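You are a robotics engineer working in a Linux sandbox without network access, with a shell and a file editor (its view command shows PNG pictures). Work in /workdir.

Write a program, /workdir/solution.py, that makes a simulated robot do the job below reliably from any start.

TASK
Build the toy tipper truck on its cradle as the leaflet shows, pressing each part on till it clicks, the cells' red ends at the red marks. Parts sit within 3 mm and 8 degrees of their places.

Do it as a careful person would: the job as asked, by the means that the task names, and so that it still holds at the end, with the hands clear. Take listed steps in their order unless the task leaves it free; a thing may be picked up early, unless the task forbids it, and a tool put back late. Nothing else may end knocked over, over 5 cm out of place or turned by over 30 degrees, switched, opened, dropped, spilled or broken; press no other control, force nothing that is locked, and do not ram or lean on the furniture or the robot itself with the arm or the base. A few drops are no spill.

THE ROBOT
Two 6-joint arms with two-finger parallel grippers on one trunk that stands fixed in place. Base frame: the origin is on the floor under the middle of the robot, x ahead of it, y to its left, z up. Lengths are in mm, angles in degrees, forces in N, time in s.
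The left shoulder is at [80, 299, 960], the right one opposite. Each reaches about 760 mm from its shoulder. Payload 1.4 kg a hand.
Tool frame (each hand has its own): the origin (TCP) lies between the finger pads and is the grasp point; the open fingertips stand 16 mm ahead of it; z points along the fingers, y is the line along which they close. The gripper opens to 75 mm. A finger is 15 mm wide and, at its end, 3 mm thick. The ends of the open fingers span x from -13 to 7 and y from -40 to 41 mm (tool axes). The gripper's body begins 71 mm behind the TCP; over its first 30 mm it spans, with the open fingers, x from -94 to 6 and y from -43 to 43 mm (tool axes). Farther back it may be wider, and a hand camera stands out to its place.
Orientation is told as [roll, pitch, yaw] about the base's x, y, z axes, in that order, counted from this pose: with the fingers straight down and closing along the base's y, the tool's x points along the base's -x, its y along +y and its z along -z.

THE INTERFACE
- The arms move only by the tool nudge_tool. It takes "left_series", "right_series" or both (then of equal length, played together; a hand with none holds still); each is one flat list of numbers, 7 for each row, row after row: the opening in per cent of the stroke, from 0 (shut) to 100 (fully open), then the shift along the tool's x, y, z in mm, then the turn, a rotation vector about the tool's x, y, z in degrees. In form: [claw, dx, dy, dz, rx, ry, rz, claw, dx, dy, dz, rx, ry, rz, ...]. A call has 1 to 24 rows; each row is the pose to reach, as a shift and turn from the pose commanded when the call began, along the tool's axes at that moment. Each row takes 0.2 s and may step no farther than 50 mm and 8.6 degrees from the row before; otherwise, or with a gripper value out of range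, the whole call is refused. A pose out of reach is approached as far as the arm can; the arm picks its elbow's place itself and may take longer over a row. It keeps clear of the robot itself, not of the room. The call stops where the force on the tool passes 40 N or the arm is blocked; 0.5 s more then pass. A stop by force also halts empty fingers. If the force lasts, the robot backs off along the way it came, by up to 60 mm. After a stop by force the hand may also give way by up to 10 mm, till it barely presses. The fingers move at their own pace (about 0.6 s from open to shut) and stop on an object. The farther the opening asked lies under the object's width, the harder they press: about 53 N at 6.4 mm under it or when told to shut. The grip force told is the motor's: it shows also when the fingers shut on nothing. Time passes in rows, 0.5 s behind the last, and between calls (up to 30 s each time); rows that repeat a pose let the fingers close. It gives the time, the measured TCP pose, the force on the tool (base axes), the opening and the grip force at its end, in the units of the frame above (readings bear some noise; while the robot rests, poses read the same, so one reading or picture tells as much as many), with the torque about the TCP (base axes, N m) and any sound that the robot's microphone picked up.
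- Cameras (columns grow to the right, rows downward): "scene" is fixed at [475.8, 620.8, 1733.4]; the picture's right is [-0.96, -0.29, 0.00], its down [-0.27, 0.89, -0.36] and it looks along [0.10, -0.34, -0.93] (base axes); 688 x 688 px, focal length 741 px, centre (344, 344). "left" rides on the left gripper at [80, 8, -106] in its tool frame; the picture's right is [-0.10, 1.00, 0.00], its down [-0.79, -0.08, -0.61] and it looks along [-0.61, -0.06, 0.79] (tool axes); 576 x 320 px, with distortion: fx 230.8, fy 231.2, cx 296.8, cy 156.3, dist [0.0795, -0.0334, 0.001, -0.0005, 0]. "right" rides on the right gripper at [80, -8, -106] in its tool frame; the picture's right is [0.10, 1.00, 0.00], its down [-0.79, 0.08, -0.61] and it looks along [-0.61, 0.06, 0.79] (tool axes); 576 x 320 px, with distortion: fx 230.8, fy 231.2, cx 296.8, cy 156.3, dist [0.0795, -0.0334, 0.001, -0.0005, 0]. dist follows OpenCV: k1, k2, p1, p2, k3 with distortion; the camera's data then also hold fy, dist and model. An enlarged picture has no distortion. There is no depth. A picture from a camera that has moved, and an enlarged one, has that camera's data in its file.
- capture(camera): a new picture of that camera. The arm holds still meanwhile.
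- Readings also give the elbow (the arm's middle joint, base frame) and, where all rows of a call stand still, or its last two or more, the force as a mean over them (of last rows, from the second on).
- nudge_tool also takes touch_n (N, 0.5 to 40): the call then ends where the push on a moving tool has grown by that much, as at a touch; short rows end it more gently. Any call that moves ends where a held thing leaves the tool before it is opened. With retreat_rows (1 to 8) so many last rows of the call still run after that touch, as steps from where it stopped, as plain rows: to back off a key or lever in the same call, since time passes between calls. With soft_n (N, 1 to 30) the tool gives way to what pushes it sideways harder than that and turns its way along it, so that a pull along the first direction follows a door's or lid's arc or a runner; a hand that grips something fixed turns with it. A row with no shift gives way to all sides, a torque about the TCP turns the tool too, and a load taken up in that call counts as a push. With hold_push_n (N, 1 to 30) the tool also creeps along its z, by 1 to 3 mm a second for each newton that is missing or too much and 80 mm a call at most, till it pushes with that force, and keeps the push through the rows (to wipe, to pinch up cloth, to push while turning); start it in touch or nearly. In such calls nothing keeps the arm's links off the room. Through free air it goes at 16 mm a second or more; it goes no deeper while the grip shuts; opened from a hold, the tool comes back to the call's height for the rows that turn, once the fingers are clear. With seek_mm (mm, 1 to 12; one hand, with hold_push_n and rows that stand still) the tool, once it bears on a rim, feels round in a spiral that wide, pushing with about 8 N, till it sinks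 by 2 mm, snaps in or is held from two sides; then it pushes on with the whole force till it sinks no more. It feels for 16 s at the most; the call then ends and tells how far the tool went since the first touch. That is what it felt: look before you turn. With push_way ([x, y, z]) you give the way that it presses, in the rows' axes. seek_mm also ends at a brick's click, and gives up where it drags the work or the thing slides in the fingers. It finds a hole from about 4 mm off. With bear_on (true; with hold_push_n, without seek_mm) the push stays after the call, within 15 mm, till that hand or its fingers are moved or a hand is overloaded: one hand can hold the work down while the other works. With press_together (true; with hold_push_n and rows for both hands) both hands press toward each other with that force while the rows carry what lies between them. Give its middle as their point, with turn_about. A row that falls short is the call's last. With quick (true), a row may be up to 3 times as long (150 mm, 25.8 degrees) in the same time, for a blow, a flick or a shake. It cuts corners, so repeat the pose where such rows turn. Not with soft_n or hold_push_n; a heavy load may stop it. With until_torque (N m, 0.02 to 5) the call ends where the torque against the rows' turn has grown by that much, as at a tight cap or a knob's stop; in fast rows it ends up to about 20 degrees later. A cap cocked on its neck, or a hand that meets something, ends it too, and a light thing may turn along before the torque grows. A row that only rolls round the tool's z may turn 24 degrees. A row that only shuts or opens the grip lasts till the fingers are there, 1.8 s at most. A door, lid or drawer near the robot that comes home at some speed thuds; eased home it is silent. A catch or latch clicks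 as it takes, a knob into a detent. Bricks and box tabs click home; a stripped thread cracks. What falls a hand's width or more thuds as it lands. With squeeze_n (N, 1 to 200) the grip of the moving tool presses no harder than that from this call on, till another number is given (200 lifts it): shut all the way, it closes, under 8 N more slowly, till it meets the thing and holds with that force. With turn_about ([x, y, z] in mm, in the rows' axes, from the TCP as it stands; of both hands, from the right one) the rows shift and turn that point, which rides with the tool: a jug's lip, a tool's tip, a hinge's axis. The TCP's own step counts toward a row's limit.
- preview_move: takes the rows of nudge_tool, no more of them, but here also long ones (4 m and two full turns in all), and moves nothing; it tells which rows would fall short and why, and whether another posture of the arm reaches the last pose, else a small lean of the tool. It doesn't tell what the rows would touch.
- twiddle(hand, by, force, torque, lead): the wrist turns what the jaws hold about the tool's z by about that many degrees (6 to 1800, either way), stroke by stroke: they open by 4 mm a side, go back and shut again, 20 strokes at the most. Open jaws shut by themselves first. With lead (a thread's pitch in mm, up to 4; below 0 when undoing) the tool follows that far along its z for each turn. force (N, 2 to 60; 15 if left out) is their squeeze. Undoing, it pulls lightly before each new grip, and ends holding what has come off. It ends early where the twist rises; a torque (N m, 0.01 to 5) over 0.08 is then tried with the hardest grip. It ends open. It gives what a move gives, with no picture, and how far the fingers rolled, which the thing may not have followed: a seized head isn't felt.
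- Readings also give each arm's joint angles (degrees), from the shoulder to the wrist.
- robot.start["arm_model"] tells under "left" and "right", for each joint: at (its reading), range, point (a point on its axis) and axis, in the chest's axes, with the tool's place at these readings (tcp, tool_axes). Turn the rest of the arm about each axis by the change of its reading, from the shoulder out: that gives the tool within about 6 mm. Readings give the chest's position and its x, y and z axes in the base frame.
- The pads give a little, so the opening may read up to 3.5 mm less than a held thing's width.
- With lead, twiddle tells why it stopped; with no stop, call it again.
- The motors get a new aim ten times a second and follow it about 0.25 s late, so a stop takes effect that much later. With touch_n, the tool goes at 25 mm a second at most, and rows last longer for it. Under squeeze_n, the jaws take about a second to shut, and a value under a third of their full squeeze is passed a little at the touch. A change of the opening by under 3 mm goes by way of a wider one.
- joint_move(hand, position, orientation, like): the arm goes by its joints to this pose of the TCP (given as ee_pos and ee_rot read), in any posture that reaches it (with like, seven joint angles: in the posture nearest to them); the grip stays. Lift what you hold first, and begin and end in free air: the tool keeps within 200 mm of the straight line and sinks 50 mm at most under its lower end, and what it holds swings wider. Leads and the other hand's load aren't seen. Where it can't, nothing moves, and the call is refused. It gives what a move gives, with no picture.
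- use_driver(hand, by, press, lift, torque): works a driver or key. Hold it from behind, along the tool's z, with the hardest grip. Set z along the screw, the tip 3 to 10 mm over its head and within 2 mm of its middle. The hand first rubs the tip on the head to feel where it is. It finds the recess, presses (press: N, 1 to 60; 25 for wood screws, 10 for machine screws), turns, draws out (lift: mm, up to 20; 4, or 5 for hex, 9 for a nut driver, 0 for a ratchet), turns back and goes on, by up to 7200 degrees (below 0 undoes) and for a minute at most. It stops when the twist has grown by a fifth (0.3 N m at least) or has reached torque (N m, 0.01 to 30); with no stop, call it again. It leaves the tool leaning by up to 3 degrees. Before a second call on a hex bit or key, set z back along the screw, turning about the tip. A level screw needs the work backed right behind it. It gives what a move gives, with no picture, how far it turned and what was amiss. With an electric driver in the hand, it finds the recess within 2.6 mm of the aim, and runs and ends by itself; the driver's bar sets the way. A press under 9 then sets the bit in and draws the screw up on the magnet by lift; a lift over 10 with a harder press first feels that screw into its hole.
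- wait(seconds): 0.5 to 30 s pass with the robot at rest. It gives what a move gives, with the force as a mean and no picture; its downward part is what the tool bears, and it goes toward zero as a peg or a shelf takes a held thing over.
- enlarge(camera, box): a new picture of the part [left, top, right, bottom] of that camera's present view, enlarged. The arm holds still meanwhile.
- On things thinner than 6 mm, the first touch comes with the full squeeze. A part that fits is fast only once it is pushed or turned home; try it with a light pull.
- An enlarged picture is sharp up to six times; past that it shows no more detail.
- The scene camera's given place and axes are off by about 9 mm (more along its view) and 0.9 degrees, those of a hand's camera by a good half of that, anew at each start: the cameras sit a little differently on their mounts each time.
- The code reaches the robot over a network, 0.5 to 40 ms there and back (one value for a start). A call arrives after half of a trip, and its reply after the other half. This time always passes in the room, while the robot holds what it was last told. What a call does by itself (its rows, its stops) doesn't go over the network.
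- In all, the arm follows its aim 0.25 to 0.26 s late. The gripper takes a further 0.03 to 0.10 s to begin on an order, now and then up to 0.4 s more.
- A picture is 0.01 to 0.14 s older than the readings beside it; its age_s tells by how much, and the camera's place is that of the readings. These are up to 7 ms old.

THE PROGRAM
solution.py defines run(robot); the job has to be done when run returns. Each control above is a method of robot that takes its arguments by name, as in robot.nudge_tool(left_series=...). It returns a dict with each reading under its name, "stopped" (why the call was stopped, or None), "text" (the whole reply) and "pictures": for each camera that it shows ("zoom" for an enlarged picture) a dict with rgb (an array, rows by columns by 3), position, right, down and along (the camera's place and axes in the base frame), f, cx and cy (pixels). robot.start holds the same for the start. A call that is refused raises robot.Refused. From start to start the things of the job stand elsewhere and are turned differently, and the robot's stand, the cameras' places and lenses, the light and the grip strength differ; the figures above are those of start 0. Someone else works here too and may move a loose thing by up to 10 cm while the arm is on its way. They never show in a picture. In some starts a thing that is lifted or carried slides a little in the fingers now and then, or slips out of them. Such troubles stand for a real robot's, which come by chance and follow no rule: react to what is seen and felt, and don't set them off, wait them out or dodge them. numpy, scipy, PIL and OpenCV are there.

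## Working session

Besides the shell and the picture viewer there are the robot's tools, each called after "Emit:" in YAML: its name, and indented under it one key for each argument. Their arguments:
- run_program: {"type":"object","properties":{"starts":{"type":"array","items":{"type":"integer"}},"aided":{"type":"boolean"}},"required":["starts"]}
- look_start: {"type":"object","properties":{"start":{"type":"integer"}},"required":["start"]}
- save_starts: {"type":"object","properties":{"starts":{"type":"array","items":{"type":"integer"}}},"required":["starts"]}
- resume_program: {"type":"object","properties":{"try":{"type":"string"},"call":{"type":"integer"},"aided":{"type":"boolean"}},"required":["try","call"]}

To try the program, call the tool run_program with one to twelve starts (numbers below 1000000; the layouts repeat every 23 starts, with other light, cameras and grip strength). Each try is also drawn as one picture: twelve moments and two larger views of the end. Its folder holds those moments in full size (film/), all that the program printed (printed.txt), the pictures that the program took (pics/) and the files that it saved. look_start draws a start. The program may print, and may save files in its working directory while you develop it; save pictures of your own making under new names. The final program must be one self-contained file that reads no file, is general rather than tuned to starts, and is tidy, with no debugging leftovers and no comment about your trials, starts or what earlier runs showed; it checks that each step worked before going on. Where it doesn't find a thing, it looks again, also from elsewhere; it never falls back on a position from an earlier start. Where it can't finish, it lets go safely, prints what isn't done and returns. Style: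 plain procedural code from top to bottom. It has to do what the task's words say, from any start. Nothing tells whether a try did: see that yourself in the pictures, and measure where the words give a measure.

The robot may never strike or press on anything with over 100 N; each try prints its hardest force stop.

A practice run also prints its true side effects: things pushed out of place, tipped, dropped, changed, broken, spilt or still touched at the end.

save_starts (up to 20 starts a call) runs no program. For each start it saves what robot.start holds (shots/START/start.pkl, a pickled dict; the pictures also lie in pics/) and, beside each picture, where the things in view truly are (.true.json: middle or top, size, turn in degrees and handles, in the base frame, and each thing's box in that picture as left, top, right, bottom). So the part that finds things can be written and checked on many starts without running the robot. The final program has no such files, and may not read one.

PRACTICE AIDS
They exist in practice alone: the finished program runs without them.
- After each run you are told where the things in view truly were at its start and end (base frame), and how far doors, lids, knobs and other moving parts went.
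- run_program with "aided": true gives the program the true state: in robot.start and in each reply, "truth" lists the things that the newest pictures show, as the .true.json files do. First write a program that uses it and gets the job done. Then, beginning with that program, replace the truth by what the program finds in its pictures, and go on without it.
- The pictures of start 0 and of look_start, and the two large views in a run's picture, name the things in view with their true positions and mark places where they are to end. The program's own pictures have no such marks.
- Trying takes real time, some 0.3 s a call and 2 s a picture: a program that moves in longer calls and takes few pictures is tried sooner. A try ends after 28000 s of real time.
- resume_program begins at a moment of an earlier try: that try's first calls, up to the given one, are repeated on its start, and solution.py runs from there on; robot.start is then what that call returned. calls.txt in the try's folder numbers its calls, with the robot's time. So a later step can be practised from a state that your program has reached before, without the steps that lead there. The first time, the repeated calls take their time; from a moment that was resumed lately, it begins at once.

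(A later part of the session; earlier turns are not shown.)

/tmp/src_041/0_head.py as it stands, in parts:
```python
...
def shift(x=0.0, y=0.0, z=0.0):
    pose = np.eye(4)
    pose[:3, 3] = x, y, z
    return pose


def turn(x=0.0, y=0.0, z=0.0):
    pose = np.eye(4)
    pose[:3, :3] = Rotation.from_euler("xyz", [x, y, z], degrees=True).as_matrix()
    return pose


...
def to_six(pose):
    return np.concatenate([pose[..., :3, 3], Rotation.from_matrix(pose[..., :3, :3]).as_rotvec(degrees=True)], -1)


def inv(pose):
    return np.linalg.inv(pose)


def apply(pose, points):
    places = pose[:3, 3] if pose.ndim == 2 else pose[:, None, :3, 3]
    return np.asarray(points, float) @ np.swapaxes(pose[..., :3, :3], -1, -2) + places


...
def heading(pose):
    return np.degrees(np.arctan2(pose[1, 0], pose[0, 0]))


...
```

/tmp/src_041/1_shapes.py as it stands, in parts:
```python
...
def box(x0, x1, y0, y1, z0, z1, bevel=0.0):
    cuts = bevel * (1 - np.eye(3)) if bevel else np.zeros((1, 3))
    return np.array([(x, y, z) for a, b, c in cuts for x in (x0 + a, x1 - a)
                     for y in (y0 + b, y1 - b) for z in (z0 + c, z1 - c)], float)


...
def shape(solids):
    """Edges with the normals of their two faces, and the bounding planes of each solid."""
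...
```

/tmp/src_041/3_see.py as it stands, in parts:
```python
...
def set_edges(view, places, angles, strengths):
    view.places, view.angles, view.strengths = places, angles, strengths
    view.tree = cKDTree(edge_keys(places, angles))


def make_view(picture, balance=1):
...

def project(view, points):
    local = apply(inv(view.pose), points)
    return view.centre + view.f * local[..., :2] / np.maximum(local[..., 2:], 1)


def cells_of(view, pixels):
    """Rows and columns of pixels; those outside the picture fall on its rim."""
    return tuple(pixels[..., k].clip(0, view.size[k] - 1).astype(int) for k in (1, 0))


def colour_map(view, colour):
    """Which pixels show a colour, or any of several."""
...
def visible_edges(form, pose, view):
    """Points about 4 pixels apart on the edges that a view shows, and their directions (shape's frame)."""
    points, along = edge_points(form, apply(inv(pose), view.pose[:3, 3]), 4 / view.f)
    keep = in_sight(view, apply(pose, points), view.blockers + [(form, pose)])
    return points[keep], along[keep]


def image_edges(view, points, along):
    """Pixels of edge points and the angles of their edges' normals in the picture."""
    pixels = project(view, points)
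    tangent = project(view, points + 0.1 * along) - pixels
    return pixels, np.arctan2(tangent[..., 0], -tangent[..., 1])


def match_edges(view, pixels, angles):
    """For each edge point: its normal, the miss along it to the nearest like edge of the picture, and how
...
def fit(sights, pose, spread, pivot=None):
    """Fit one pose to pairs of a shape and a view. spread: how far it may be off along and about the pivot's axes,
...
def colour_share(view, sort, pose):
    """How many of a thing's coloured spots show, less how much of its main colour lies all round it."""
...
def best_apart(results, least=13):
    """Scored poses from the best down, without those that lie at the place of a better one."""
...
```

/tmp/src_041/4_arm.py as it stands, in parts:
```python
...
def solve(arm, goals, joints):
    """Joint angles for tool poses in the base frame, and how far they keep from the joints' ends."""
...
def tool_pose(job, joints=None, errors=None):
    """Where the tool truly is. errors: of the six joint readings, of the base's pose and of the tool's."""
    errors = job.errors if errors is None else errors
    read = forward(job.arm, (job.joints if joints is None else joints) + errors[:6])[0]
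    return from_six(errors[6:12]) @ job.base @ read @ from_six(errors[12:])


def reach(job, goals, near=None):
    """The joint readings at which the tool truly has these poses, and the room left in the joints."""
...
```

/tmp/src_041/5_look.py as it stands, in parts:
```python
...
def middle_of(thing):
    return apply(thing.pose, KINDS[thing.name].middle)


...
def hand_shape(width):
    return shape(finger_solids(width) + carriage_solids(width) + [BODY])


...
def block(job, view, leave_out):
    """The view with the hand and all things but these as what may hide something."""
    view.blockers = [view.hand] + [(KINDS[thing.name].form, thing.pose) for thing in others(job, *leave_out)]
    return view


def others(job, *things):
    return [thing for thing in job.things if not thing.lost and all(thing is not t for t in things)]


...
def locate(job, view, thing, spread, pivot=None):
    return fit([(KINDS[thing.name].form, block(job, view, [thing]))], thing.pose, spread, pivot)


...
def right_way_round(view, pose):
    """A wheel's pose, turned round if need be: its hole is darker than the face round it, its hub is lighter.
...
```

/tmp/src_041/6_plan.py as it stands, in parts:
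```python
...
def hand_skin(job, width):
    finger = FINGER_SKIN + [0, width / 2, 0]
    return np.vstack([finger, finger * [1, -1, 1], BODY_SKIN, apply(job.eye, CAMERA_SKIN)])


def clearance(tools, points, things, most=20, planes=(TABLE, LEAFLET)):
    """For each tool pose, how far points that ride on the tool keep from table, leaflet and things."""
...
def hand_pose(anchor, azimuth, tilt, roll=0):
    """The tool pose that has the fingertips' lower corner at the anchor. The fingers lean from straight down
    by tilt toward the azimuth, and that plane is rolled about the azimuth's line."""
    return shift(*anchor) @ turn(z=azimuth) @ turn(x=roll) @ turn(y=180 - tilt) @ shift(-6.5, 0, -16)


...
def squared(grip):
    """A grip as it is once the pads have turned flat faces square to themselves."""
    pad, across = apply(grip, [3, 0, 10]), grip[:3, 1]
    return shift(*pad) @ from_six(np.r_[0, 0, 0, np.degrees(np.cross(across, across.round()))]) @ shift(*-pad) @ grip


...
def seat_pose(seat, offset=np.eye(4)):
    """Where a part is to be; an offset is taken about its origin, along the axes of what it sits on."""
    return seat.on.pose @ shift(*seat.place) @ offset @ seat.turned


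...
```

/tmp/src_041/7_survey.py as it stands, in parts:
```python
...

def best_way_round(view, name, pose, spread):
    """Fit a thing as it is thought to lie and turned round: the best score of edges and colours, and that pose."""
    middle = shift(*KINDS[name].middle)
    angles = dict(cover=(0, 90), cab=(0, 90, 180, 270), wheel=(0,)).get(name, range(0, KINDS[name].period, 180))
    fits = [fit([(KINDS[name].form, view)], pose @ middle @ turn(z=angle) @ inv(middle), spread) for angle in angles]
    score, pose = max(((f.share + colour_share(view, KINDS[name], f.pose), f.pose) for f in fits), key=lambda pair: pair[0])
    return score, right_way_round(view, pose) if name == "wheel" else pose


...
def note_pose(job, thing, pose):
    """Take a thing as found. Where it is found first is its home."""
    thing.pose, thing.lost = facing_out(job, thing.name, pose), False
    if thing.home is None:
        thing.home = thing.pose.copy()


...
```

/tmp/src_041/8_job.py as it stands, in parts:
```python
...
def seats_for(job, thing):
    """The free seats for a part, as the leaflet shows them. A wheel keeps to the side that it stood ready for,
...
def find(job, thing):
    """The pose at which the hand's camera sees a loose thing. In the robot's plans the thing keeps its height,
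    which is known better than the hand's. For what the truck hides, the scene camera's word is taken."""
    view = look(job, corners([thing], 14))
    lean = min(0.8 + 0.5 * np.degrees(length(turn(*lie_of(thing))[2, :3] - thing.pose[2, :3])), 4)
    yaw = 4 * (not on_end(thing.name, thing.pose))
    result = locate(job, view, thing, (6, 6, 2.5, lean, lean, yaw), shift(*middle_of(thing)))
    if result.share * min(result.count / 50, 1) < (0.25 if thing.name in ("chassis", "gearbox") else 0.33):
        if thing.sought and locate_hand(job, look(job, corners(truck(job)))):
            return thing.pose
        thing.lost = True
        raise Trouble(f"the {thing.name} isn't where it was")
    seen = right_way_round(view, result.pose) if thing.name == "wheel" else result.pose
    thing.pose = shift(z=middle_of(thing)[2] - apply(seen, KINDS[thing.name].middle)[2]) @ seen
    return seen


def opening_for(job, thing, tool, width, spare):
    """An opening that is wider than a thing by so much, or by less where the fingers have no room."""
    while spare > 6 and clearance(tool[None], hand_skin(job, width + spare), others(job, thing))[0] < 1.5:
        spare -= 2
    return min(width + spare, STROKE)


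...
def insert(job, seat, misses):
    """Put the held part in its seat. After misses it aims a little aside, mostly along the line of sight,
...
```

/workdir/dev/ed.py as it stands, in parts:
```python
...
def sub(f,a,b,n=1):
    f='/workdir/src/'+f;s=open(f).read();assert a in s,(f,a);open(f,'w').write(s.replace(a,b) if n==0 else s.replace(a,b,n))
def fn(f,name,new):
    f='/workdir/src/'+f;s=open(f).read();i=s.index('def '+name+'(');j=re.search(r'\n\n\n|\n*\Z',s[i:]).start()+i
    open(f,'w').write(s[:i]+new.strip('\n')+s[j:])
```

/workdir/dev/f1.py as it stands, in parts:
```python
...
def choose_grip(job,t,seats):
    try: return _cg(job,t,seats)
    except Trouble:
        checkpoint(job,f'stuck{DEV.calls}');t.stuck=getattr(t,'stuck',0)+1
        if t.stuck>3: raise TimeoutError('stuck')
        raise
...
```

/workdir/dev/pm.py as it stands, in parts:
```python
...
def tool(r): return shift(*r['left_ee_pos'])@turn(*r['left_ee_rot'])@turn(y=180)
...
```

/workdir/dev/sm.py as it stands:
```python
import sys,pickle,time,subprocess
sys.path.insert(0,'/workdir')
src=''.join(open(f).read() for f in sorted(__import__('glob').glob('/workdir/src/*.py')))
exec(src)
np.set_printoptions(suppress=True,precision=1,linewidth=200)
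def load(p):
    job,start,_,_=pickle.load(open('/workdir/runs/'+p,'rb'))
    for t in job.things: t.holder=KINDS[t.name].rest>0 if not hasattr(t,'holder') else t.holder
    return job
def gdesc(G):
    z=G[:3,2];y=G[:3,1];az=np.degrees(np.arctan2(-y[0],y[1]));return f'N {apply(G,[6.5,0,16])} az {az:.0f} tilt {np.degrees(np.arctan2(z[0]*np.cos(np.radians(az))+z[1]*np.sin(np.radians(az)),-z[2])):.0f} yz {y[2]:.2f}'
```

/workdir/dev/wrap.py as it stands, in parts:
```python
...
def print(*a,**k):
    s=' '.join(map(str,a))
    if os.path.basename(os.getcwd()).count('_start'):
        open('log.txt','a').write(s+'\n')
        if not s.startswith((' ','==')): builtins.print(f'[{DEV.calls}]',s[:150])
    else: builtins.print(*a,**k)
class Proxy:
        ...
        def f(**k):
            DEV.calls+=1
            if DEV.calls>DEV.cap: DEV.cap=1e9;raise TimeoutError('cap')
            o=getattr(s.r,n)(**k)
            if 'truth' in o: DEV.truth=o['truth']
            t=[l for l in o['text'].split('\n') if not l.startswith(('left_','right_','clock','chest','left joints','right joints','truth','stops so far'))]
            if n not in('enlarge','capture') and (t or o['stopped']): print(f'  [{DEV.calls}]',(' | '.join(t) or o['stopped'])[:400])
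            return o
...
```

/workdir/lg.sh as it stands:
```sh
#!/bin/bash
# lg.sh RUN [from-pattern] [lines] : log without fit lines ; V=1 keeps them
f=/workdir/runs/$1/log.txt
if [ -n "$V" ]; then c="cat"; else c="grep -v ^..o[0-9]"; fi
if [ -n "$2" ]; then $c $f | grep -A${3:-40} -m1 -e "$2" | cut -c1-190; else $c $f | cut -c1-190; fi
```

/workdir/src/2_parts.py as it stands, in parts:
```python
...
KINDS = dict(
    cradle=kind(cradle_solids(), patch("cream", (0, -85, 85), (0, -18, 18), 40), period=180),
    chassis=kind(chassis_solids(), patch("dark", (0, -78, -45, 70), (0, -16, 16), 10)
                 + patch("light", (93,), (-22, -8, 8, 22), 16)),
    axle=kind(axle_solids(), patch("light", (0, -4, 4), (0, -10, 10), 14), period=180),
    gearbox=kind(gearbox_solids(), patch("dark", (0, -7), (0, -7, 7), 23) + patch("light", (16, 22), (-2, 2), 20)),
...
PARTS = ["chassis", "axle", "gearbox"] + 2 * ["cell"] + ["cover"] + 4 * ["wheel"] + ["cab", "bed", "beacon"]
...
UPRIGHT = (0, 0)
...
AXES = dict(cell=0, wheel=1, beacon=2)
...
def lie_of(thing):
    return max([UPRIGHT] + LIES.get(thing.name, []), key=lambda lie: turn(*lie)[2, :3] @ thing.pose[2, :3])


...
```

View /workdir/v/a.png

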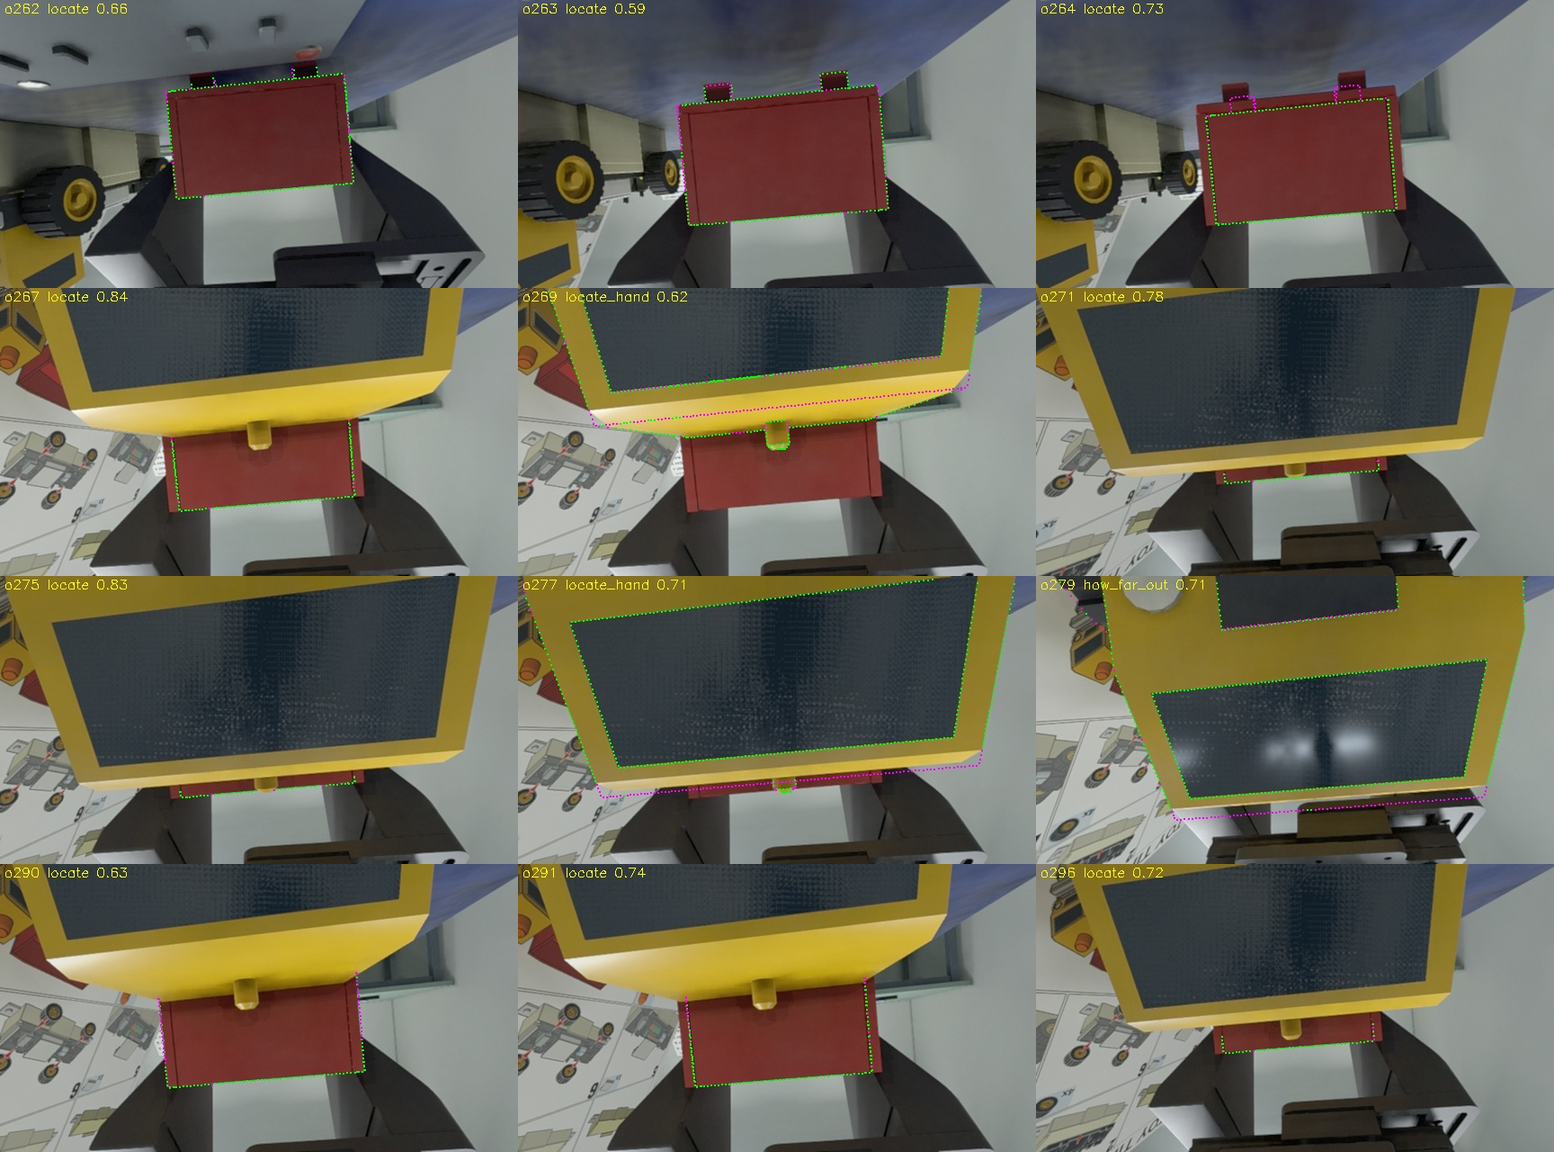

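```bash
cd /workdir; grep -h -A3 "choose_grip.*cover" runs/0{3[3-9],4}*/log.txt | grep "grasp.*True" | awk '{print $4}' | sort -n | tr '\n' ' '; echo; grep -h "spot cover" runs/0{3[3-9],4}*/log.txt | head -40 | tr '\n' ';'; echo; V=1 ./lg.sh 041_start13 "CK cell2" 32 | cut -c1-150; ls runs/041_start13/pics | grep png | sed -n 95,125p | tr '\n' ' '; grep -n enlarge runs/041_start13/calls.txt | sed -n 90,120p | cut -d: -f2 | cut -d' ' -f1 | tr '\n' ' '
```

```text
52.9 52.9 53.0 53.0 53.0 53.1 53.1 53.1 53.2 53.2 53.2 53.2 53.3 53.3 53.3 53.3 53.4 53.4 53.5 
 spot cover 1.70 [-133.9 -197.4] h 9; spot cover 1.60 [-137.1 -158.7] h -0; spot cover 1.52 [-176.8 -135.6] h -3; spot cover 1.68 [-166.2 -187.5] h -160; spot cover 1.70 [-133.9 -197.4] h 9; spot cover 1.68 [-186.7 -157.6] h -1; spot cover 1.48 [-137.6 -160.5] h -0; spot cover 1.66 [-177.3 -136.2] h 177; spot cover 1.56 [-213.1 -173.3] h 175; spot cover 1.59 [-193.4 -144.6] h 25; spot cover 1.58 [-186.6 -157.5] h -2; spot cover 1.63 [-170.6 -193.4] h 167; spot cover 1.51 [-192.2 -164.2] h 1; spot cover 1.64 [-182.2 -179.7] h 156; spot cover 1.55 [-186.8 -158. ] h -1; spot cover 1.56 [-208.9 -151.9] h 170; spot cover 1.64 [-170.6 -193.4] h 167; spot cover 1.56 [-208.6 -152.1] h 170; spot cover 1.64 [-170.6 -193.4] h 167; spot cover 1.60 [-187.2 -157.6] h -1; spot cover 1.51 [-192.2 -164.2] h 1; spot cover 1.59 [-193.4 -144.6] h 25; spot cover 1.64 [-170.6 -193.4] h 167; spot cover 1.51 [-192.2 -164.2] h 1; spot cover 1.63 [-182.3 -179.7] h 156; spot cover 1.59 [-193.4 -144.6] h 25; spot cover 1.63 [-193.3 -144.7] h 25; spot cover 1.47 [-238.3 -128.1] h 174; spot cover 1.48 [-197.6 -167.5] h -101; spot cover 1.67 [-148.  -182.6] h 100; spot cover 1.60 [-184.9 -160.3] h 23;
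== CK cell2 call 273 clock 413.2 real 734
 choose_grip[277] cover at [-197.6 -167.5    9.8] h -101 up [0. 0. 1.]: N [0.  1.1 8.9] az -90 tilt 45 lie (0, 0) 
  o102 locate share 0.41 n 329 d [-7.4  4.9 -0.7  0.4  2.4 -1.8] 0.4s
  o103 locate share 0.51 n 430 d [ 2.  -0.7  0.3 -0.7 -1.2  3.6] 0.4s
  o104 locate share 0.51 n 421 d [-0.7 -0.6  0.  -0.1  0.3  0. ] 0.4s
cover: the fingers didn't close on the cover
 choose_grip[292] cover at [-203.7 -163.9    9.8] h -100 up [ 0. -0.  1.]: N [0.  0.2 8.8] az -90 tilt 51 lie (0, 0) 
  o105 locate share 0.37 n 375 d [-8.3  2.2 -1.4 -0.7  1.4  1.3] 0.4s
  o106 locate share 0.44 n 396 d [-8.7 -0.9  0.7  0.7 -2.9  2.8] 0.5s
  o107 locate share 0.49 n 436 d [ 3.8  3.  -1.   0.2  1.5 -2.5] 0.4s
  o108 locate share 0.52 n 446 d [ 6.  -1.4  1.2 -0.  -0.8  1.7] 0.4s
  o109 locate share 0.48 n 450 d [ 6.9 -3.5  0.3  0.2  0.2 -2.9] 0.4s
cover: the fingers didn't close on the cover
 choose_grip[315] cover at [-204.  -164.5    9.8] h -99 up [ 0. -0.  1.]: N [0.  1.1 8.9] az -90 tilt 45 lie (0, 0) 
  o110 locate share 0.49 n 341 d [-3.1  4.6 -1.   0.3  2.   1.7] 0.4s
  o111 locate share 0.54 n 398 d [-6.7  4.  -0.7 -0.5 -1.6  4. ] 0.4s
  o112 locate share 0.53 n 427 d [ 1.9 -2.3 -1.2 -0.   0.4 -0.7] 0.4s
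  o113 locate share 0.54 n 415 d [-2.2 -0.1 -2.2 -0.2 -0.1  0.8] 0.4s
  o114 locate share 0.51 n 422 d [ 0.5  1.1 -1.4  0.1  0.2 -0. ] 0.4s
 grasp[331] True width 54.4 in hand [-0.9  0.  -1.2  0.  -0.2  0. ] q [ -8.   58.1  76.4   3.  114.5  24.5] 24s
  o115 locate share 0.46 n 509 d [0.5 0.6 0.4 0.1 0.3 0.2] 0.3s
  o116 locate share 0.51 n 472 d [-6.8  0.6  3.2  1.2  9.4 -0.6] 0.4s
  o117 locate share 0.50 n 506 d [-0.3 -0.9  0.1 -0.   0.  -0.1] 0.3s
  o118 locate share 0.52 n 508 d [-0.5 -1.4  0.2 -0.1 -0.  -0.6] 0.3s
 go_in[342] off [ 0.2 -0.4  0. ] 
 press[343] F [ 0.  0. -2.] off [-0.  -0.9 -0.8 -0.2  0.   0.2] read [-0.8 -0.4  4.1] 
 set_down[346] (0, 0) tool N [  45.6 -180.1   48.6] az 54 tilt 44 32s
 choose_grip[346] cover at [  46.8 -181.2    9.8] h 144 up [0. 0. 1.]: N [-6.  0.  9.] az -0 tilt 38 lie None 
  o119 locate share 0.49 n 238 d [-11.2  -3.8  -1.6  -0.8  -1.   -3.7] 0.3s
  o120 locate share 0.55 n 343 d [ 6.7 -9.2  2.6 -0.3 -0.9 -1.3] 0.4s
  o121 locate share 0.53 n 305 d [ 0.3 -1.4  3.2 -0.8  0.2  2. ] 0.4s
 grasp[360] True width 56.7 in hand [-1.2  0.  -1.1  0.   0.4  0. ] q [  4.   21.7 139.3 -18.3  94.8   7.2] 29s
  o122 locate share 0.51 n 374 d [-0.6  0.   0.1 -0.2  0.4 -0.4] 0.2s
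379_zoom.png 393_zoom.png 397_zoom.png 400_zoom.png 403_zoom.png 410_zoom.png 411_zoom.png 415_zoom.png 422_zoom.png 429_zoom.png 436_zoom.png 440_zoom.png 442_zoom.png 450_zoom.png 456_zoom.png 460_zoom.png 462_zoom.png 468_zoom.png 472_zoom.png 474_zoom.png 480_zoom.png 488_zoom.png 494_zoom.png 501_zoom.png 505_zoom.png 508_zoom.png 515_zoom.png 522_zoom.png 530_zoom.png 534_zoom.png 536_zoom.png 333 339 352 356 359 362 368 369 373 380 386 393 397 399 406 412 416 418 423 427 429 435 442 448 455 459 461 468 475 482 486 
```

```bash
cd /workdir; cat > dev/pv.py <<'E'
exec(open('/workdir/dev/sm.py').read())
import json,glob,os
from PIL import Image
def load2(p):
    job,start,_,_=pickle.load(open('/workdir/runs/'+p,'rb'));job.robot=SimpleNamespace(start=start);return job
def picmap(run):
    c=[int(l.split()[0]) for l in open(f'/workdir/runs/{run}/calls.txt') if 'enlarge' in l]
    p=sorted(glob.glob(f'/workdir/runs/{run}/pics/*_zoom.png'),key=lambda f:int(os.path.basename(f).split('_')[0]))
    return dict(zip(c,p))
def getview(job,f,width=60,side='left'):
    d=json.load(open(f[:-3]+'json'));d['rgb']=np.array(Image.open(f).convert('RGB'))
    scene=d['rgb'].shape[0]==d['rgb'].shape[1]
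    v=make_view(d,job.balance['scene' if scene else [k for k in job.balance if k!='scene'][0]])
    if scene: v.pose=job.scene;v.hand=(hand_shape(width),shift(0,0,-900));v.blockers=[];return v
    st=job.robot.start
    eye0=inv(shift(*st[side+'_ee_pos'])@turn(*st[side+'_ee_rot'])@turn(y=180))@make_view(st['pictures'][side]).pose
    read=v.pose@inv(eye0)
    near=np.array([0.,40,70,40,90,0]);o=read[:3,3]-150*read[:3,2]-job.arm.points[0];near[0]=-np.degrees(np.arctan2(o[1],o[0]))*job.arm.axes[0,2]*-1
    job.joints=solve(job.arm,read,near)[0];tool=tool_pose(job)
    v.pose=tool@job.eye;v.hand=(hand_shape(width),tool);v.blockers=[v.hand];return v
def draw(view,form,pose,k=1):
    im=(255*(view.rgb/255.)**.7).astype(np.uint8);im=cv2.resize(im,None,fx=k,fy=k,interpolation=cv2.INTER_CUBIC)
    p,a=visible_edges(form,pose,view)
    px,an=image_edges(view,apply(pose,p),a@pose[:3,:3].T);n,m,ap=match_edges(view,px,an)
    for q,ok in zip(px*k,(abs(m)<1)&(ap<2.5)):
        x,y=int(q[0]),int(q[1]);im[y:y+2,x:x+2]=(0,255,0) if ok else (255,0,255)
    return im[...,::-1]
def grid(ims,cols,name='/workdir/v/a.png'):
    h=max(i.shape[0] for i in ims);w=max(i.shape[1] for i in ims)
    ims=[np.pad(i,((0,h-i.shape[0]),(0,w-i.shape[1]),(0,0))) for i in ims];ims+=[np.zeros_like(ims[0])]*(-len(ims)%cols)
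    cv2.imwrite(name,np.vstack([np.hstack(ims[k:k+cols]) for k in range(0,len(ims),cols)]))
E
cat > /tmp/c1.py <<'E'
exec(open('/workdir/dev/pv.py').read())
R='041_start13';job=load2(R+'/ck_cell2.pkl');M=picmap(R);t=[t for t in job.things if t.name=='cover'][0]
ims=[]
for c in [c for c in M if 278<c<332]:
    v=getview(job,M[c],72)
    out=[]
    for a in (0,90):
        p=shift(-203,-164,0)@turn(z=-100+a)
        r=fit([(KINDS['cover'].form,block(job,v,[t]))],p,(6,6,2.5,.8,.8,4),p@shift(z=10));out.append(r)
    print(c,[f'{r.share:.2f} n{r.count} {to_six(r.pose).round(1)}' for r in out])
    if len(ims)<6: ims+=[draw(v,KINDS['cover'].form,r.pose) for r in out]
grid(ims,2)
E
python3 /tmp/c1.py
```

```text
282 ['0.39 n347 [-197.4 -163.2    2.3   -1.2    0.9 -102.5]', '0.66 n299 [-199.1 -165.1    1.8   -0.3    0.3  -11.7]']
286 ['0.51 n448 [-198.2 -166.2    1.    -1.1    0.3 -100.1]', '0.73 n359 [-197.7 -164.6    1.1   -0.3    0.3  -11.8]']
288 ['0.50 n421 [-203.4 -164.     0.2   -1.7    0.8  -99.9]', '0.75 n349 [-198.  -164.7    1.1   -0.3    0.3  -11.7]']
296 ['0.38 n398 [-205.  -163.8    0.6   -1.5    1.5 -102.9]', '0.68 n330 [-199.2 -166.     2.1   -0.3    0.3  -11.1]']
303 ['0.48 n493 [-196.  -163.5    1.1   -0.5    0.1 -100.8]', '0.64 n393 [-197.8 -164.8    1.2   -0.2    0.3  -11.3]']
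307 ['0.49 n467 [-209.5 -162.7   -0.1   -1.3    0.5  -99.3]', '0.75 n419 [-198.  -165.5    0.8   -0.3    0.3  -11.1]']
309 ['0.52 n455 [-209.5 -164.8    1.5   -0.7    0.2 -100.5]', '0.68 n354 [-197.9 -164.8    1.6   -0.3    0.2  -11.2]']
311 ['0.49 n452 [-203.2 -164.3    0.6   -1.     0.5 -101.4]', '0.76 n386 [-197.8 -165.     1.    -0.4    0.3  -11.3]']
319 ['0.45 n339 [-206.2 -160.6   -2.1   -0.6   -0.8  -96.9]', '0.66 n308 [-200.9 -162.4    1.9   -0.6    0.2   -6.8]']
322 ['0.48 n427 [-205.1 -159.9    0.4   -1.1    0.1  -95.1]', '0.69 n361 [-199.1 -160.5    0.9   -0.3    0.3   -7.1]']
325 ['0.47 n456 [-204.1 -159.4    0.2   -1.1    1.3  -98.9]', '0.77 n375 [-199.4 -160.5    1.    -0.3    0.2   -6.8]']
327 ['0.49 n449 [-204.6 -160.5   -0.9   -1.     1.1  -98.6]', '0.74 n373 [-199.6 -161.9   -0.1   -0.3    0.2   -6.8]']
330 ['0.50 n459 [-204.1 -159.5   -0.2   -1.1    1.3  -98.9]', '0.76 n381 [-199.3 -160.8    0.6   -0.3    0.3   -6.8]']
```

View /workdir/v/a.png

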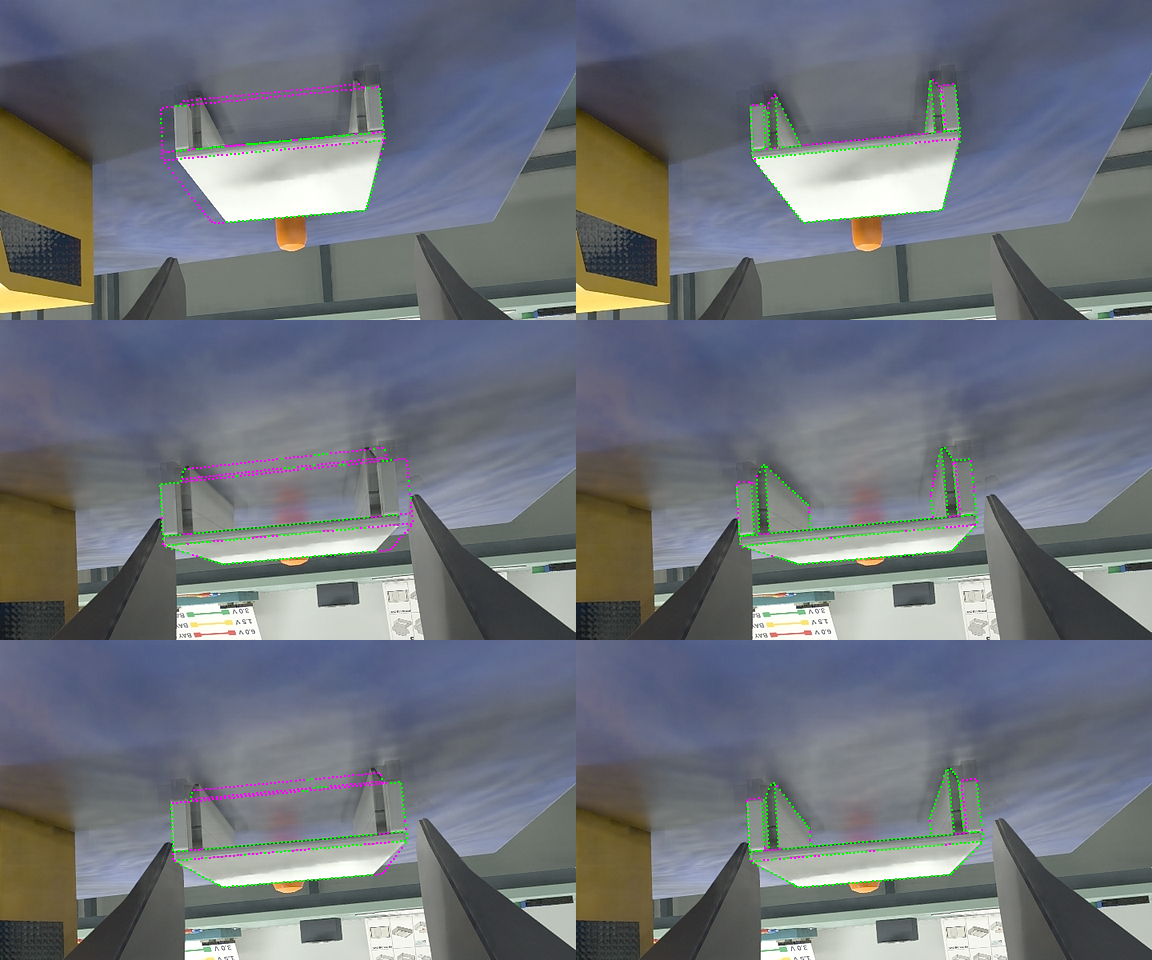

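```bash
cd /workdir; cat > /tmp/c2.py <<'E'
exec(open('/workdir/dev/pv.py').read())
import copy
def nolines(view,d=4,th=7):
    v=copy.copy(view);v.maps={}
    im=cv2.GaussianBlur(view.rgb.astype(np.float32),(0,0),1.2)
    n=d*np.c_[np.cos(view.angles),np.sin(view.angles)]
    a,b=(im[cells_of(view,view.places+s*n)] for s in (1,-1))
    k=abs(a-b).max(1)>th
    set_edges(v,view.places[k],view.angles[k],view.strengths[k]);return v
def spill(view,pose,mm):
    o=cv2.convexHull(project(view,apply(pose,box(-61,61,-29,29,6.6,6.7).tolist()+[(61,29,41.8),(61,-29,41.8),(-61,29,26),(-61,-29,26)])).astype(np.float32))
    m=np.zeros(view.rgb.shape[:2],np.uint8);cv2.fillConvexPoly(m,o.round().astype(np.int32),1)
    ring=cv2.dilate(m,np.ones((11,11)))-cv2.dilate(m,np.ones((5,5)))
    return colour_map(view,'red')[ring>0].mean()
R='041_start15';job=load2(R+'/ck_cab1.pkl');M=picmap(R);t=[t for t in job.things if t.name=='bed'][0]
F=KINDS['bed'].form
G=hand_pose((0,0,14),180,54)
ims=[]
for c in [c for c in M if 548<c<615 or 663<c<667]:
    v=getview(job,M[c],57);tool=v.hand[1]
    block(job,v,[t])
    p0=t.pose if c<568 else tool@inv(hand_pose((59.5,-6,33),90,62)) if c<585 else shift(62.4,-164.5,0) if c<596 else tool@inv(G)
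    s=''
    for w in (v,nolines(v),nolines(v,5,10)):
        rs=[fit([(F,w)],p0@shift(dx),(4,4,2.5,1,1,3),p0@shift(z=20)) for dx in (0,-8)]
        s+=' | '+' '.join(f'{r.share:.2f} x{(inv(p0)@r.pose)[0,3]:5.1f} sp{spill(v,r.pose,1):.2f}' for r in rs)
    print(c,rs[0].count,s)
    if c in (594,598) or len(ims)<2:
        w=nolines(v);im=v.rgb[...,::-1].copy();im[cells_of(v,v.places)]=(255,0,255);im[cells_of(w,w.places)]=(0,255,0);ims.append(im)
grid(ims,2)
E
python3 /tmp/c2.py
```

```text
552 426  | 0.54 x -2.0 sp0.14 0.53 x -4.9 sp0.36 | 0.55 x -2.1 sp0.14 0.54 x -2.1 sp0.14 | 0.53 x -2.0 sp0.14 0.54 x -2.1 sp0.14
557 265  | 0.58 x  2.3 sp0.29 0.55 x  2.3 sp0.30 | 0.55 x  2.3 sp0.30 0.54 x  2.3 sp0.30 | 0.53 x  2.3 sp0.30 0.51 x  2.3 sp0.30
560 276  | 0.53 x  6.8 sp0.27 0.38 x -0.8 sp0.46 | 0.50 x  6.8 sp0.27 0.48 x  6.8 sp0.28 | 0.46 x  6.7 sp0.27 0.43 x  6.8 sp0.28
564 255  | 0.35 x  2.7 sp0.60 0.32 x -0.5 sp0.45 | 0.30 x  2.4 sp0.70 0.28 x -4.5 sp0.64 | 0.28 x  1.5 sp0.48 0.26 x -2.5 sp0.50
567 241  | 0.34 x  3.2 sp0.55 0.28 x -1.7 sp0.47 | 0.28 x  3.2 sp0.54 0.27 x -0.3 sp0.54 | 0.23 x -1.1 sp0.48 0.22 x -2.2 sp0.46
571 260  | 0.70 x  0.2 sp0.24 0.66 x  0.2 sp0.24 | 0.67 x  0.3 sp0.24 0.66 x  0.2 sp0.24 | 0.71 x  0.2 sp0.24 0.66 x  0.2 sp0.24
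576 263  | 0.70 x  0.4 sp0.18 0.68 x  0.4 sp0.18 | 0.69 x  0.4 sp0.18 0.68 x  0.4 sp0.18 | 0.69 x  0.4 sp0.18 0.68 x  0.4 sp0.18
591 346  | 0.60 x -0.3 sp0.10 0.61 x -0.4 sp0.09 | 0.60 x -0.3 sp0.09 0.61 x -0.4 sp0.09 | 0.60 x -0.3 sp0.09 0.60 x -0.4 sp0.09
595 232  | 0.66 x  0.1 sp0.00 0.63 x  0.1 sp0.00 | 0.66 x  0.1 sp0.00 0.63 x  0.1 sp0.00 | 0.65 x  0.1 sp0.00 0.64 x  0.1 sp0.00
598 286  | 0.70 x -7.6 sp0.68 0.71 x -7.7 sp0.68 | 0.66 x  0.5 sp0.00 0.66 x  0.5 sp0.00 | 0.66 x  0.5 sp0.00 0.66 x  0.5 sp0.00
603 116  | 0.69 x -4.6 sp0.12 0.76 x -4.8 sp0.12 | 0.68 x  0.5 sp0.00 0.68 x  0.3 sp0.00 | 0.69 x  0.5 sp0.00 0.68 x  0.3 sp0.00
604 142  | 0.67 x -3.2 sp0.12 0.81 x -7.5 sp0.25 | 0.73 x -3.3 sp0.12 0.69 x -3.4 sp0.12 | 0.66 x  0.6 sp0.00 0.67 x  0.4 sp0.00
609 0  | 0.00 x -0.0 sp0.26 0.00 x -8.0 sp0.27 | 0.00 x -0.0 sp0.26 0.00 x -8.0 sp0.27 | 0.00 x -0.0 sp0.26 0.00 x -8.0 sp0.27
614 0  | 0.00 x  0.0 sp0.26 0.00 x -8.0 sp0.26 | 0.00 x  0.0 sp0.26 0.00 x -8.0 sp0.26 | 0.00 x  0.0 sp0.26 0.00 x -8.0 sp0.26
665 159  | 0.68 x -4.8 sp0.13 0.74 x-11.7 sp0.30 | 0.65 x -1.0 sp0.00 0.64 x -1.0 sp0.00 | 0.65 x -1.0 sp0.00 0.64 x -1.0 sp0.00
666 158  | 0.74 x -9.0 sp0.30 0.80 x-11.7 sp0.31 | 0.64 x -0.9 sp0.00 0.66 x -4.8 sp0.14 | 0.64 x -0.9 sp0.00 0.66 x -1.0 sp0.00
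```

View /workdir/v/a.png

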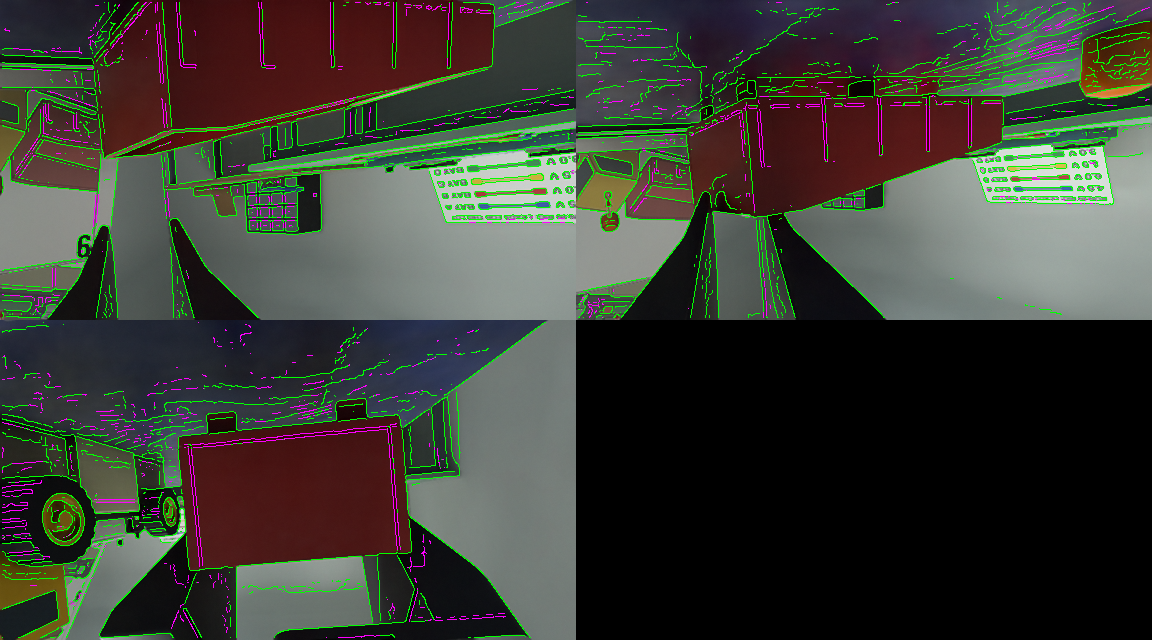

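```bash
cd /workdir; python3 - <<'E'
import sys;sys.path.insert(0,'/workdir/dev')
from ed import *
sub('3_see.py','''def project(view, points):''','''def without_seams(view):
    """A copy of a view without the edges of thin lines that have the same colour on both sides."""
    view, image = SimpleNamespace(**{**vars(view), "maps": {}}), cv2.GaussianBlur(np.float32(view.rgb), (0, 0), 1.2)
    across = 5 * np.c_[np.cos(view.angles), np.sin(view.angles)]
    one, other = (image[cells_of(view, view.places + side * across)] for side in (1, -1))
    keep = abs(one - other).max(1) > 4 + 0.08 * np.maximum(one, other).max(1)
    set_edges(view, view.places[keep], view.angles[keep], view.strengths[keep])
    return view


def project(view, points):''')
fn('5_look.py','locate','''def locate(job, view, thing, spread, pivot=None, pose=None):
    view = block(job, without_seams(view) if thing.name == "bed" else view, [thing])
    return fit([(KINDS[thing.name].form, view)], thing.pose if pose is None else pose, spread, pivot)
''')
fn('7_survey.py','best_way_round','''def ways_round(name, pose):
    """An upright pose, and those turned about the thing's middle that it may be mistaken for."""
    middle = shift(*KINDS[name].middle)
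    angles = dict(cover=(0, 90), cab=(0, 90, 180, 270), wheel=(0,)).get(name, range(0, KINDS[name].period, 180))
    return [pose @ middle @ turn(z=angle) @ inv(middle) for angle in angles]


def best_way_round(view, name, pose, spread):
    """Fit a thing as it is thought to lie and turned round: the best score of edges and colours, and that pose."""
    fits = [fit([(KINDS[name].form, view)], way, spread) for way in ways_round(name, pose)]
    score, pose = best_apart([(f.share + colour_share(view, KINDS[name], f.pose), f.pose) for f in fits])[0]
    return score, right_way_round(view, pose) if name == "wheel" else pose
''')
sub('8_job.py','''    result = locate(job, view, thing, (6, 6, 2.5, lean, lean, yaw), shift(*middle_of(thing)))
''','''    doubtful = lie_of(thing) == UPRIGHT and thing.name not in AXES and (thing.sought or not thing.taken)
    result, *turned = (locate(job, view, thing, (6, 6, 2.5, lean, lean, yaw), shift(*middle_of(thing)), pose)
                       for pose in (ways_round(thing.name, thing.pose) if doubtful else [thing.pose]))
    result = max([result] + [other for other in turned if other.share > result.share + 0.1], key=lambda r: r.share)
''')
E
cat > /tmp/t7.py <<'E'
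exec(open('/workdir/dev/sm.py').read())
import json,glob,copy
WB0=shift(601,175.8,748)@turn(z=-135)
def layout(k):
    T=json.load(open(glob.glob(f'/workdir/shots/{k}/pics/*scene.true.json')[0]))
    T=T['things'] if isinstance(T,dict) else T
    out={};WB=WB0 if k!=14 else shift(550,-300,748)@turn(z=180)
    for t in T:
        n=t['name'].split()[-1]
        if n in('chassis','axle','gearbox','cover','cab','bed','beacon'):
            c=t.get('centre',t.get('middle'));K=KINDS[n]
            p=shift(*apply(inv(WB),c))@turn(z=t['yaw']-heading(WB))@shift(*-K.middle);p[2,3]=0;out[n]=p
    return out
L=[layout(k) for k in range(23)]
J={1:'034_start1',2:'038_start48',3:'034_start49',4:'039_start4',5:'034_start51',6:'039_start6',7:'039_start7',8:'038_start31',9:'033_start9',10:'035_start10',11:'040_start34',0:'039_start7',12:'041_start12',13:'041_start13',15:'041_start15'}
def setup(k,lay):
    job=load(J.get(k,'041_start15')+'/ck_ready.pkl')
    for t in job.things:
        if t.name in lay: t.pose=lay[t.name].copy();t.home=t.pose.copy();note_pose(job,t,t.pose)
    return job
def run_through(job,tag,names):
    for n in PARTS:
        t=[t for t in job.things if t.name==n and not t.fitted][0];seats=seats_for(job,t)
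        if n in names:
            t0=time.time()
            try:
                g,w,lie=choose_grip(job,t,seats);tool=t.pose@g
                q,room=reach(job,tool)
                cl=clearance(tool[None],hand_skin(job,min(75,w+8)),others(job,t),9)[0]
                sw=clearance((tool@inv(squared(g)))[None],KINDS[n].skin,others(job,t),40,[])[0]
                print(f'{tag} {n:8s}{t.pose[:2,3].round()} h{heading(t.pose):.0f} w{w} {"direct" if lie is None else "stage "} {gdesc(inv(t.pose)@tool)} e{q[2]+min(job.errors[2],0):.0f} room {room:.0f} cl {cl:.1f} sw {sw:.0f} spare {opening_for(job,t,tool,w,16)-w} {time.time()-t0:.0f}s'+(' <<<' if cl<0.5 or q[2]<30 else ''),flush=True)
            except Trouble as e: print(tag,n,t.pose[:2,3],'TROUBLE',e,flush=True)
        t.pose=seat_pose(seats[0]);t.fitted=True
if __name__=='__main__':
    if sys.argv[1]=='poses':
        for n in L[0]: print(n,[(*l[n][:2,3].round().astype(int).tolist(),round(heading(l[n]))) for l in L if n in l])
    else:
      names=sys.argv[1].split(',') if sys.argv[1]!='all' else ('chassis','axle','gearbox','cover','cab','bed','beacon')
      for k in (map(int,sys.argv[2:]) if sys.argv[2:] else [k for k in range(23) if k!=14]): run_through(setup(k,L[k]),k,names)
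E
python3 /tmp/t7.py poses | grep -E '^(bed|beacon)'; python3 /tmp/t7.py bed
```

```text
beacon [(-306, -67, -1), (-285, -60, -35), (-248, -128, -26), (-241, -76, 19), (-194, -72, 30), (-284, -76, -36), (-301, -97, 30), (-294, -97, -22), (-257, -86, -9), (-293, -113, 10), (-271, -77, 28), (-298, -76, -4), (-246, -68, 8), (-291, -139, 22), (-222, -125, -12), (-274, -52, 15), (-260, -88, 18), (-259, -58, 15), (-262, -97, 10), (-308, -98, -10), (-154, -173, 27), (-240, -131, 15), (-191, 1, -26)]
bed [(-257, 5, 0), (-212, 6, 2), (-233, 22, 0), (-236, 8, -2), (-196, 16, -10), (-199, 26, 1), (-253, 9, -4), (-196, 8, 1), (-248, 7, -2), (-246, 25, 13), (-209, 14, -6), (-212, 17, 3), (-219, 20, 5), (-238, 32, 4), (-202, 22, 0), (-244, 25, 4), (-238, 15, -1), (-243, 8, 2), (-204, 11, 4), (-187, 13, 0), (-218, 18, 13), (-227, 35, -4), (-282, -7, 0)]
0 bed     [-257.    5.] h0 w3 stage  N [59.5 -6.  33. ] az 114 tilt 60 yz 0.00 e58 room 37 cl 9.0 sw -4 spare 16 0s
1 bed     [-212.    6.] h2 w3 stage  N [59.5 -6.  33. ] az 90 tilt 62 yz 0.00 e59 room 36 cl 9.0 sw 29 spare 16 1s
2 bed     [-233.   22.] h0 w3 stage  N [59.5 -6.  33. ] az 114 tilt 58 yz 0.00 e59 room 38 cl 9.0 sw 40 spare 16 0s
3 bed     [-236.    8.] h-2 w3 stage  N [59.5 -6.  33. ] az 102 tilt 62 yz 0.00 e58 room 37 cl 5.8 sw 35 spare 16 0s
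4 bed     [-196.   16.] h-10 w3 stage  N [59.5 -6.  33. ] az 114 tilt 62 yz 0.00 e58 room 36 cl 5.3 sw 18 spare 16 0s
5 bed     [-199.   26.] h1 w3 stage  N [59.5 -6.  33. ] az 102 tilt 54 yz 0.00 e58 room 37 cl 5.9 sw 15 spare 16 0s
6 bed     [-253.    9.] h-4 w3 stage  N [59.5 -6.  33. ] az 114 tilt 62 yz 0.00 e50 room 28 cl 4.1 sw 26 spare 16 0s
7 bed     [-196.    8.] h1 w3 stage  N [59.5 -6.  33. ] az 90 tilt 58 yz 0.00 e58 room 37 cl 9.0 sw 17 spare 16 0s
8 bed     [-248.    7.] h-2 w3 stage  N [59.5 -6.  33. ] az 102 tilt 64 yz 0.00 e57 room 38 cl 6.2 sw 40 spare 16 0s
9 bed     [-246.   25.] h13 w3 stage  N [59.5 -6.  33. ] az 102 tilt 62 yz 0.00 e56 room 34 cl 8.4 sw 40 spare 16 0s
10 bed     [-209.   14.] h-6 w3 stage  N [59.5 -6.  33. ] az 102 tilt 60 yz 0.00 e59 room 37 cl 9.0 sw 30 spare 16 0s
11 bed     [-212.   17.] h3 w3 stage  N [59.5 -6.  33. ] az 90 tilt 60 yz 0.00 e58 room 38 cl 7.9 sw 31 spare 16 0s
12 bed     [-219.   20.] h5 w3 stage  N [59.5 -6.  33. ] az 114 tilt 58 yz 0.00 e59 room 37 cl 5.8 sw 5 spare 16 0s
13 bed     [-238.   32.] h4 w3 stage  N [59.5 -6.  33. ] az 114 tilt 58 yz 0.00 e57 room 37 cl 6.4 sw 40 spare 16 0s
15 bed     [-244.   25.] h4 w3 stage  N [59.5 -6.  33. ] az 114 tilt 62 yz 0.00 e56 room 34 cl 9.0 sw -3 spare 16 0s
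16 bed     [-238.   15.] h-1 w3 stage  N [59.5 -6.  33. ] az 114 tilt 60 yz 0.00 e57 room 36 cl 9.0 sw 27 spare 16 0s
17 bed     [-243.    8.] h2 w3 stage  N [59.5 -6.  33. ] az 114 tilt 60 yz 0.00 e58 room 37 cl 9.0 sw -4 spare 16 0s
18 bed     [-204.   11.] h4 w3 stage  N [59.5 -6.  33. ] az 90 tilt 64 yz 0.00 e58 room 37 cl 4.0 sw 22 spare 16 0s
19 bed     [-187.   13.] h0 w3 stage  N [59.5 -6.  33. ] az 90 tilt 62 yz 0.00 e59 room 36 cl 9.0 sw 9 spare 16 0s
20 bed     [-218.   18.] h13 w3 stage  N [59.5 -6.  33. ] az 102 tilt 58 yz 0.00 e58 room 36 cl 5.8 sw 29 spare 16 0s
21 bed     [-227.   35.] h-4 w3 stage  N [59.5 -6.  33. ] az 114 tilt 62 yz 0.00 e57 room 35 cl 9.0 sw 40 spare 16 0s
22 bed     [-282.   -7.] h0 w3 stage  N [59.5 -6.  33. ] az 114 tilt 64 yz 0.00 e50 room 29 cl 4.0 sw 26 spare 16 0s
```

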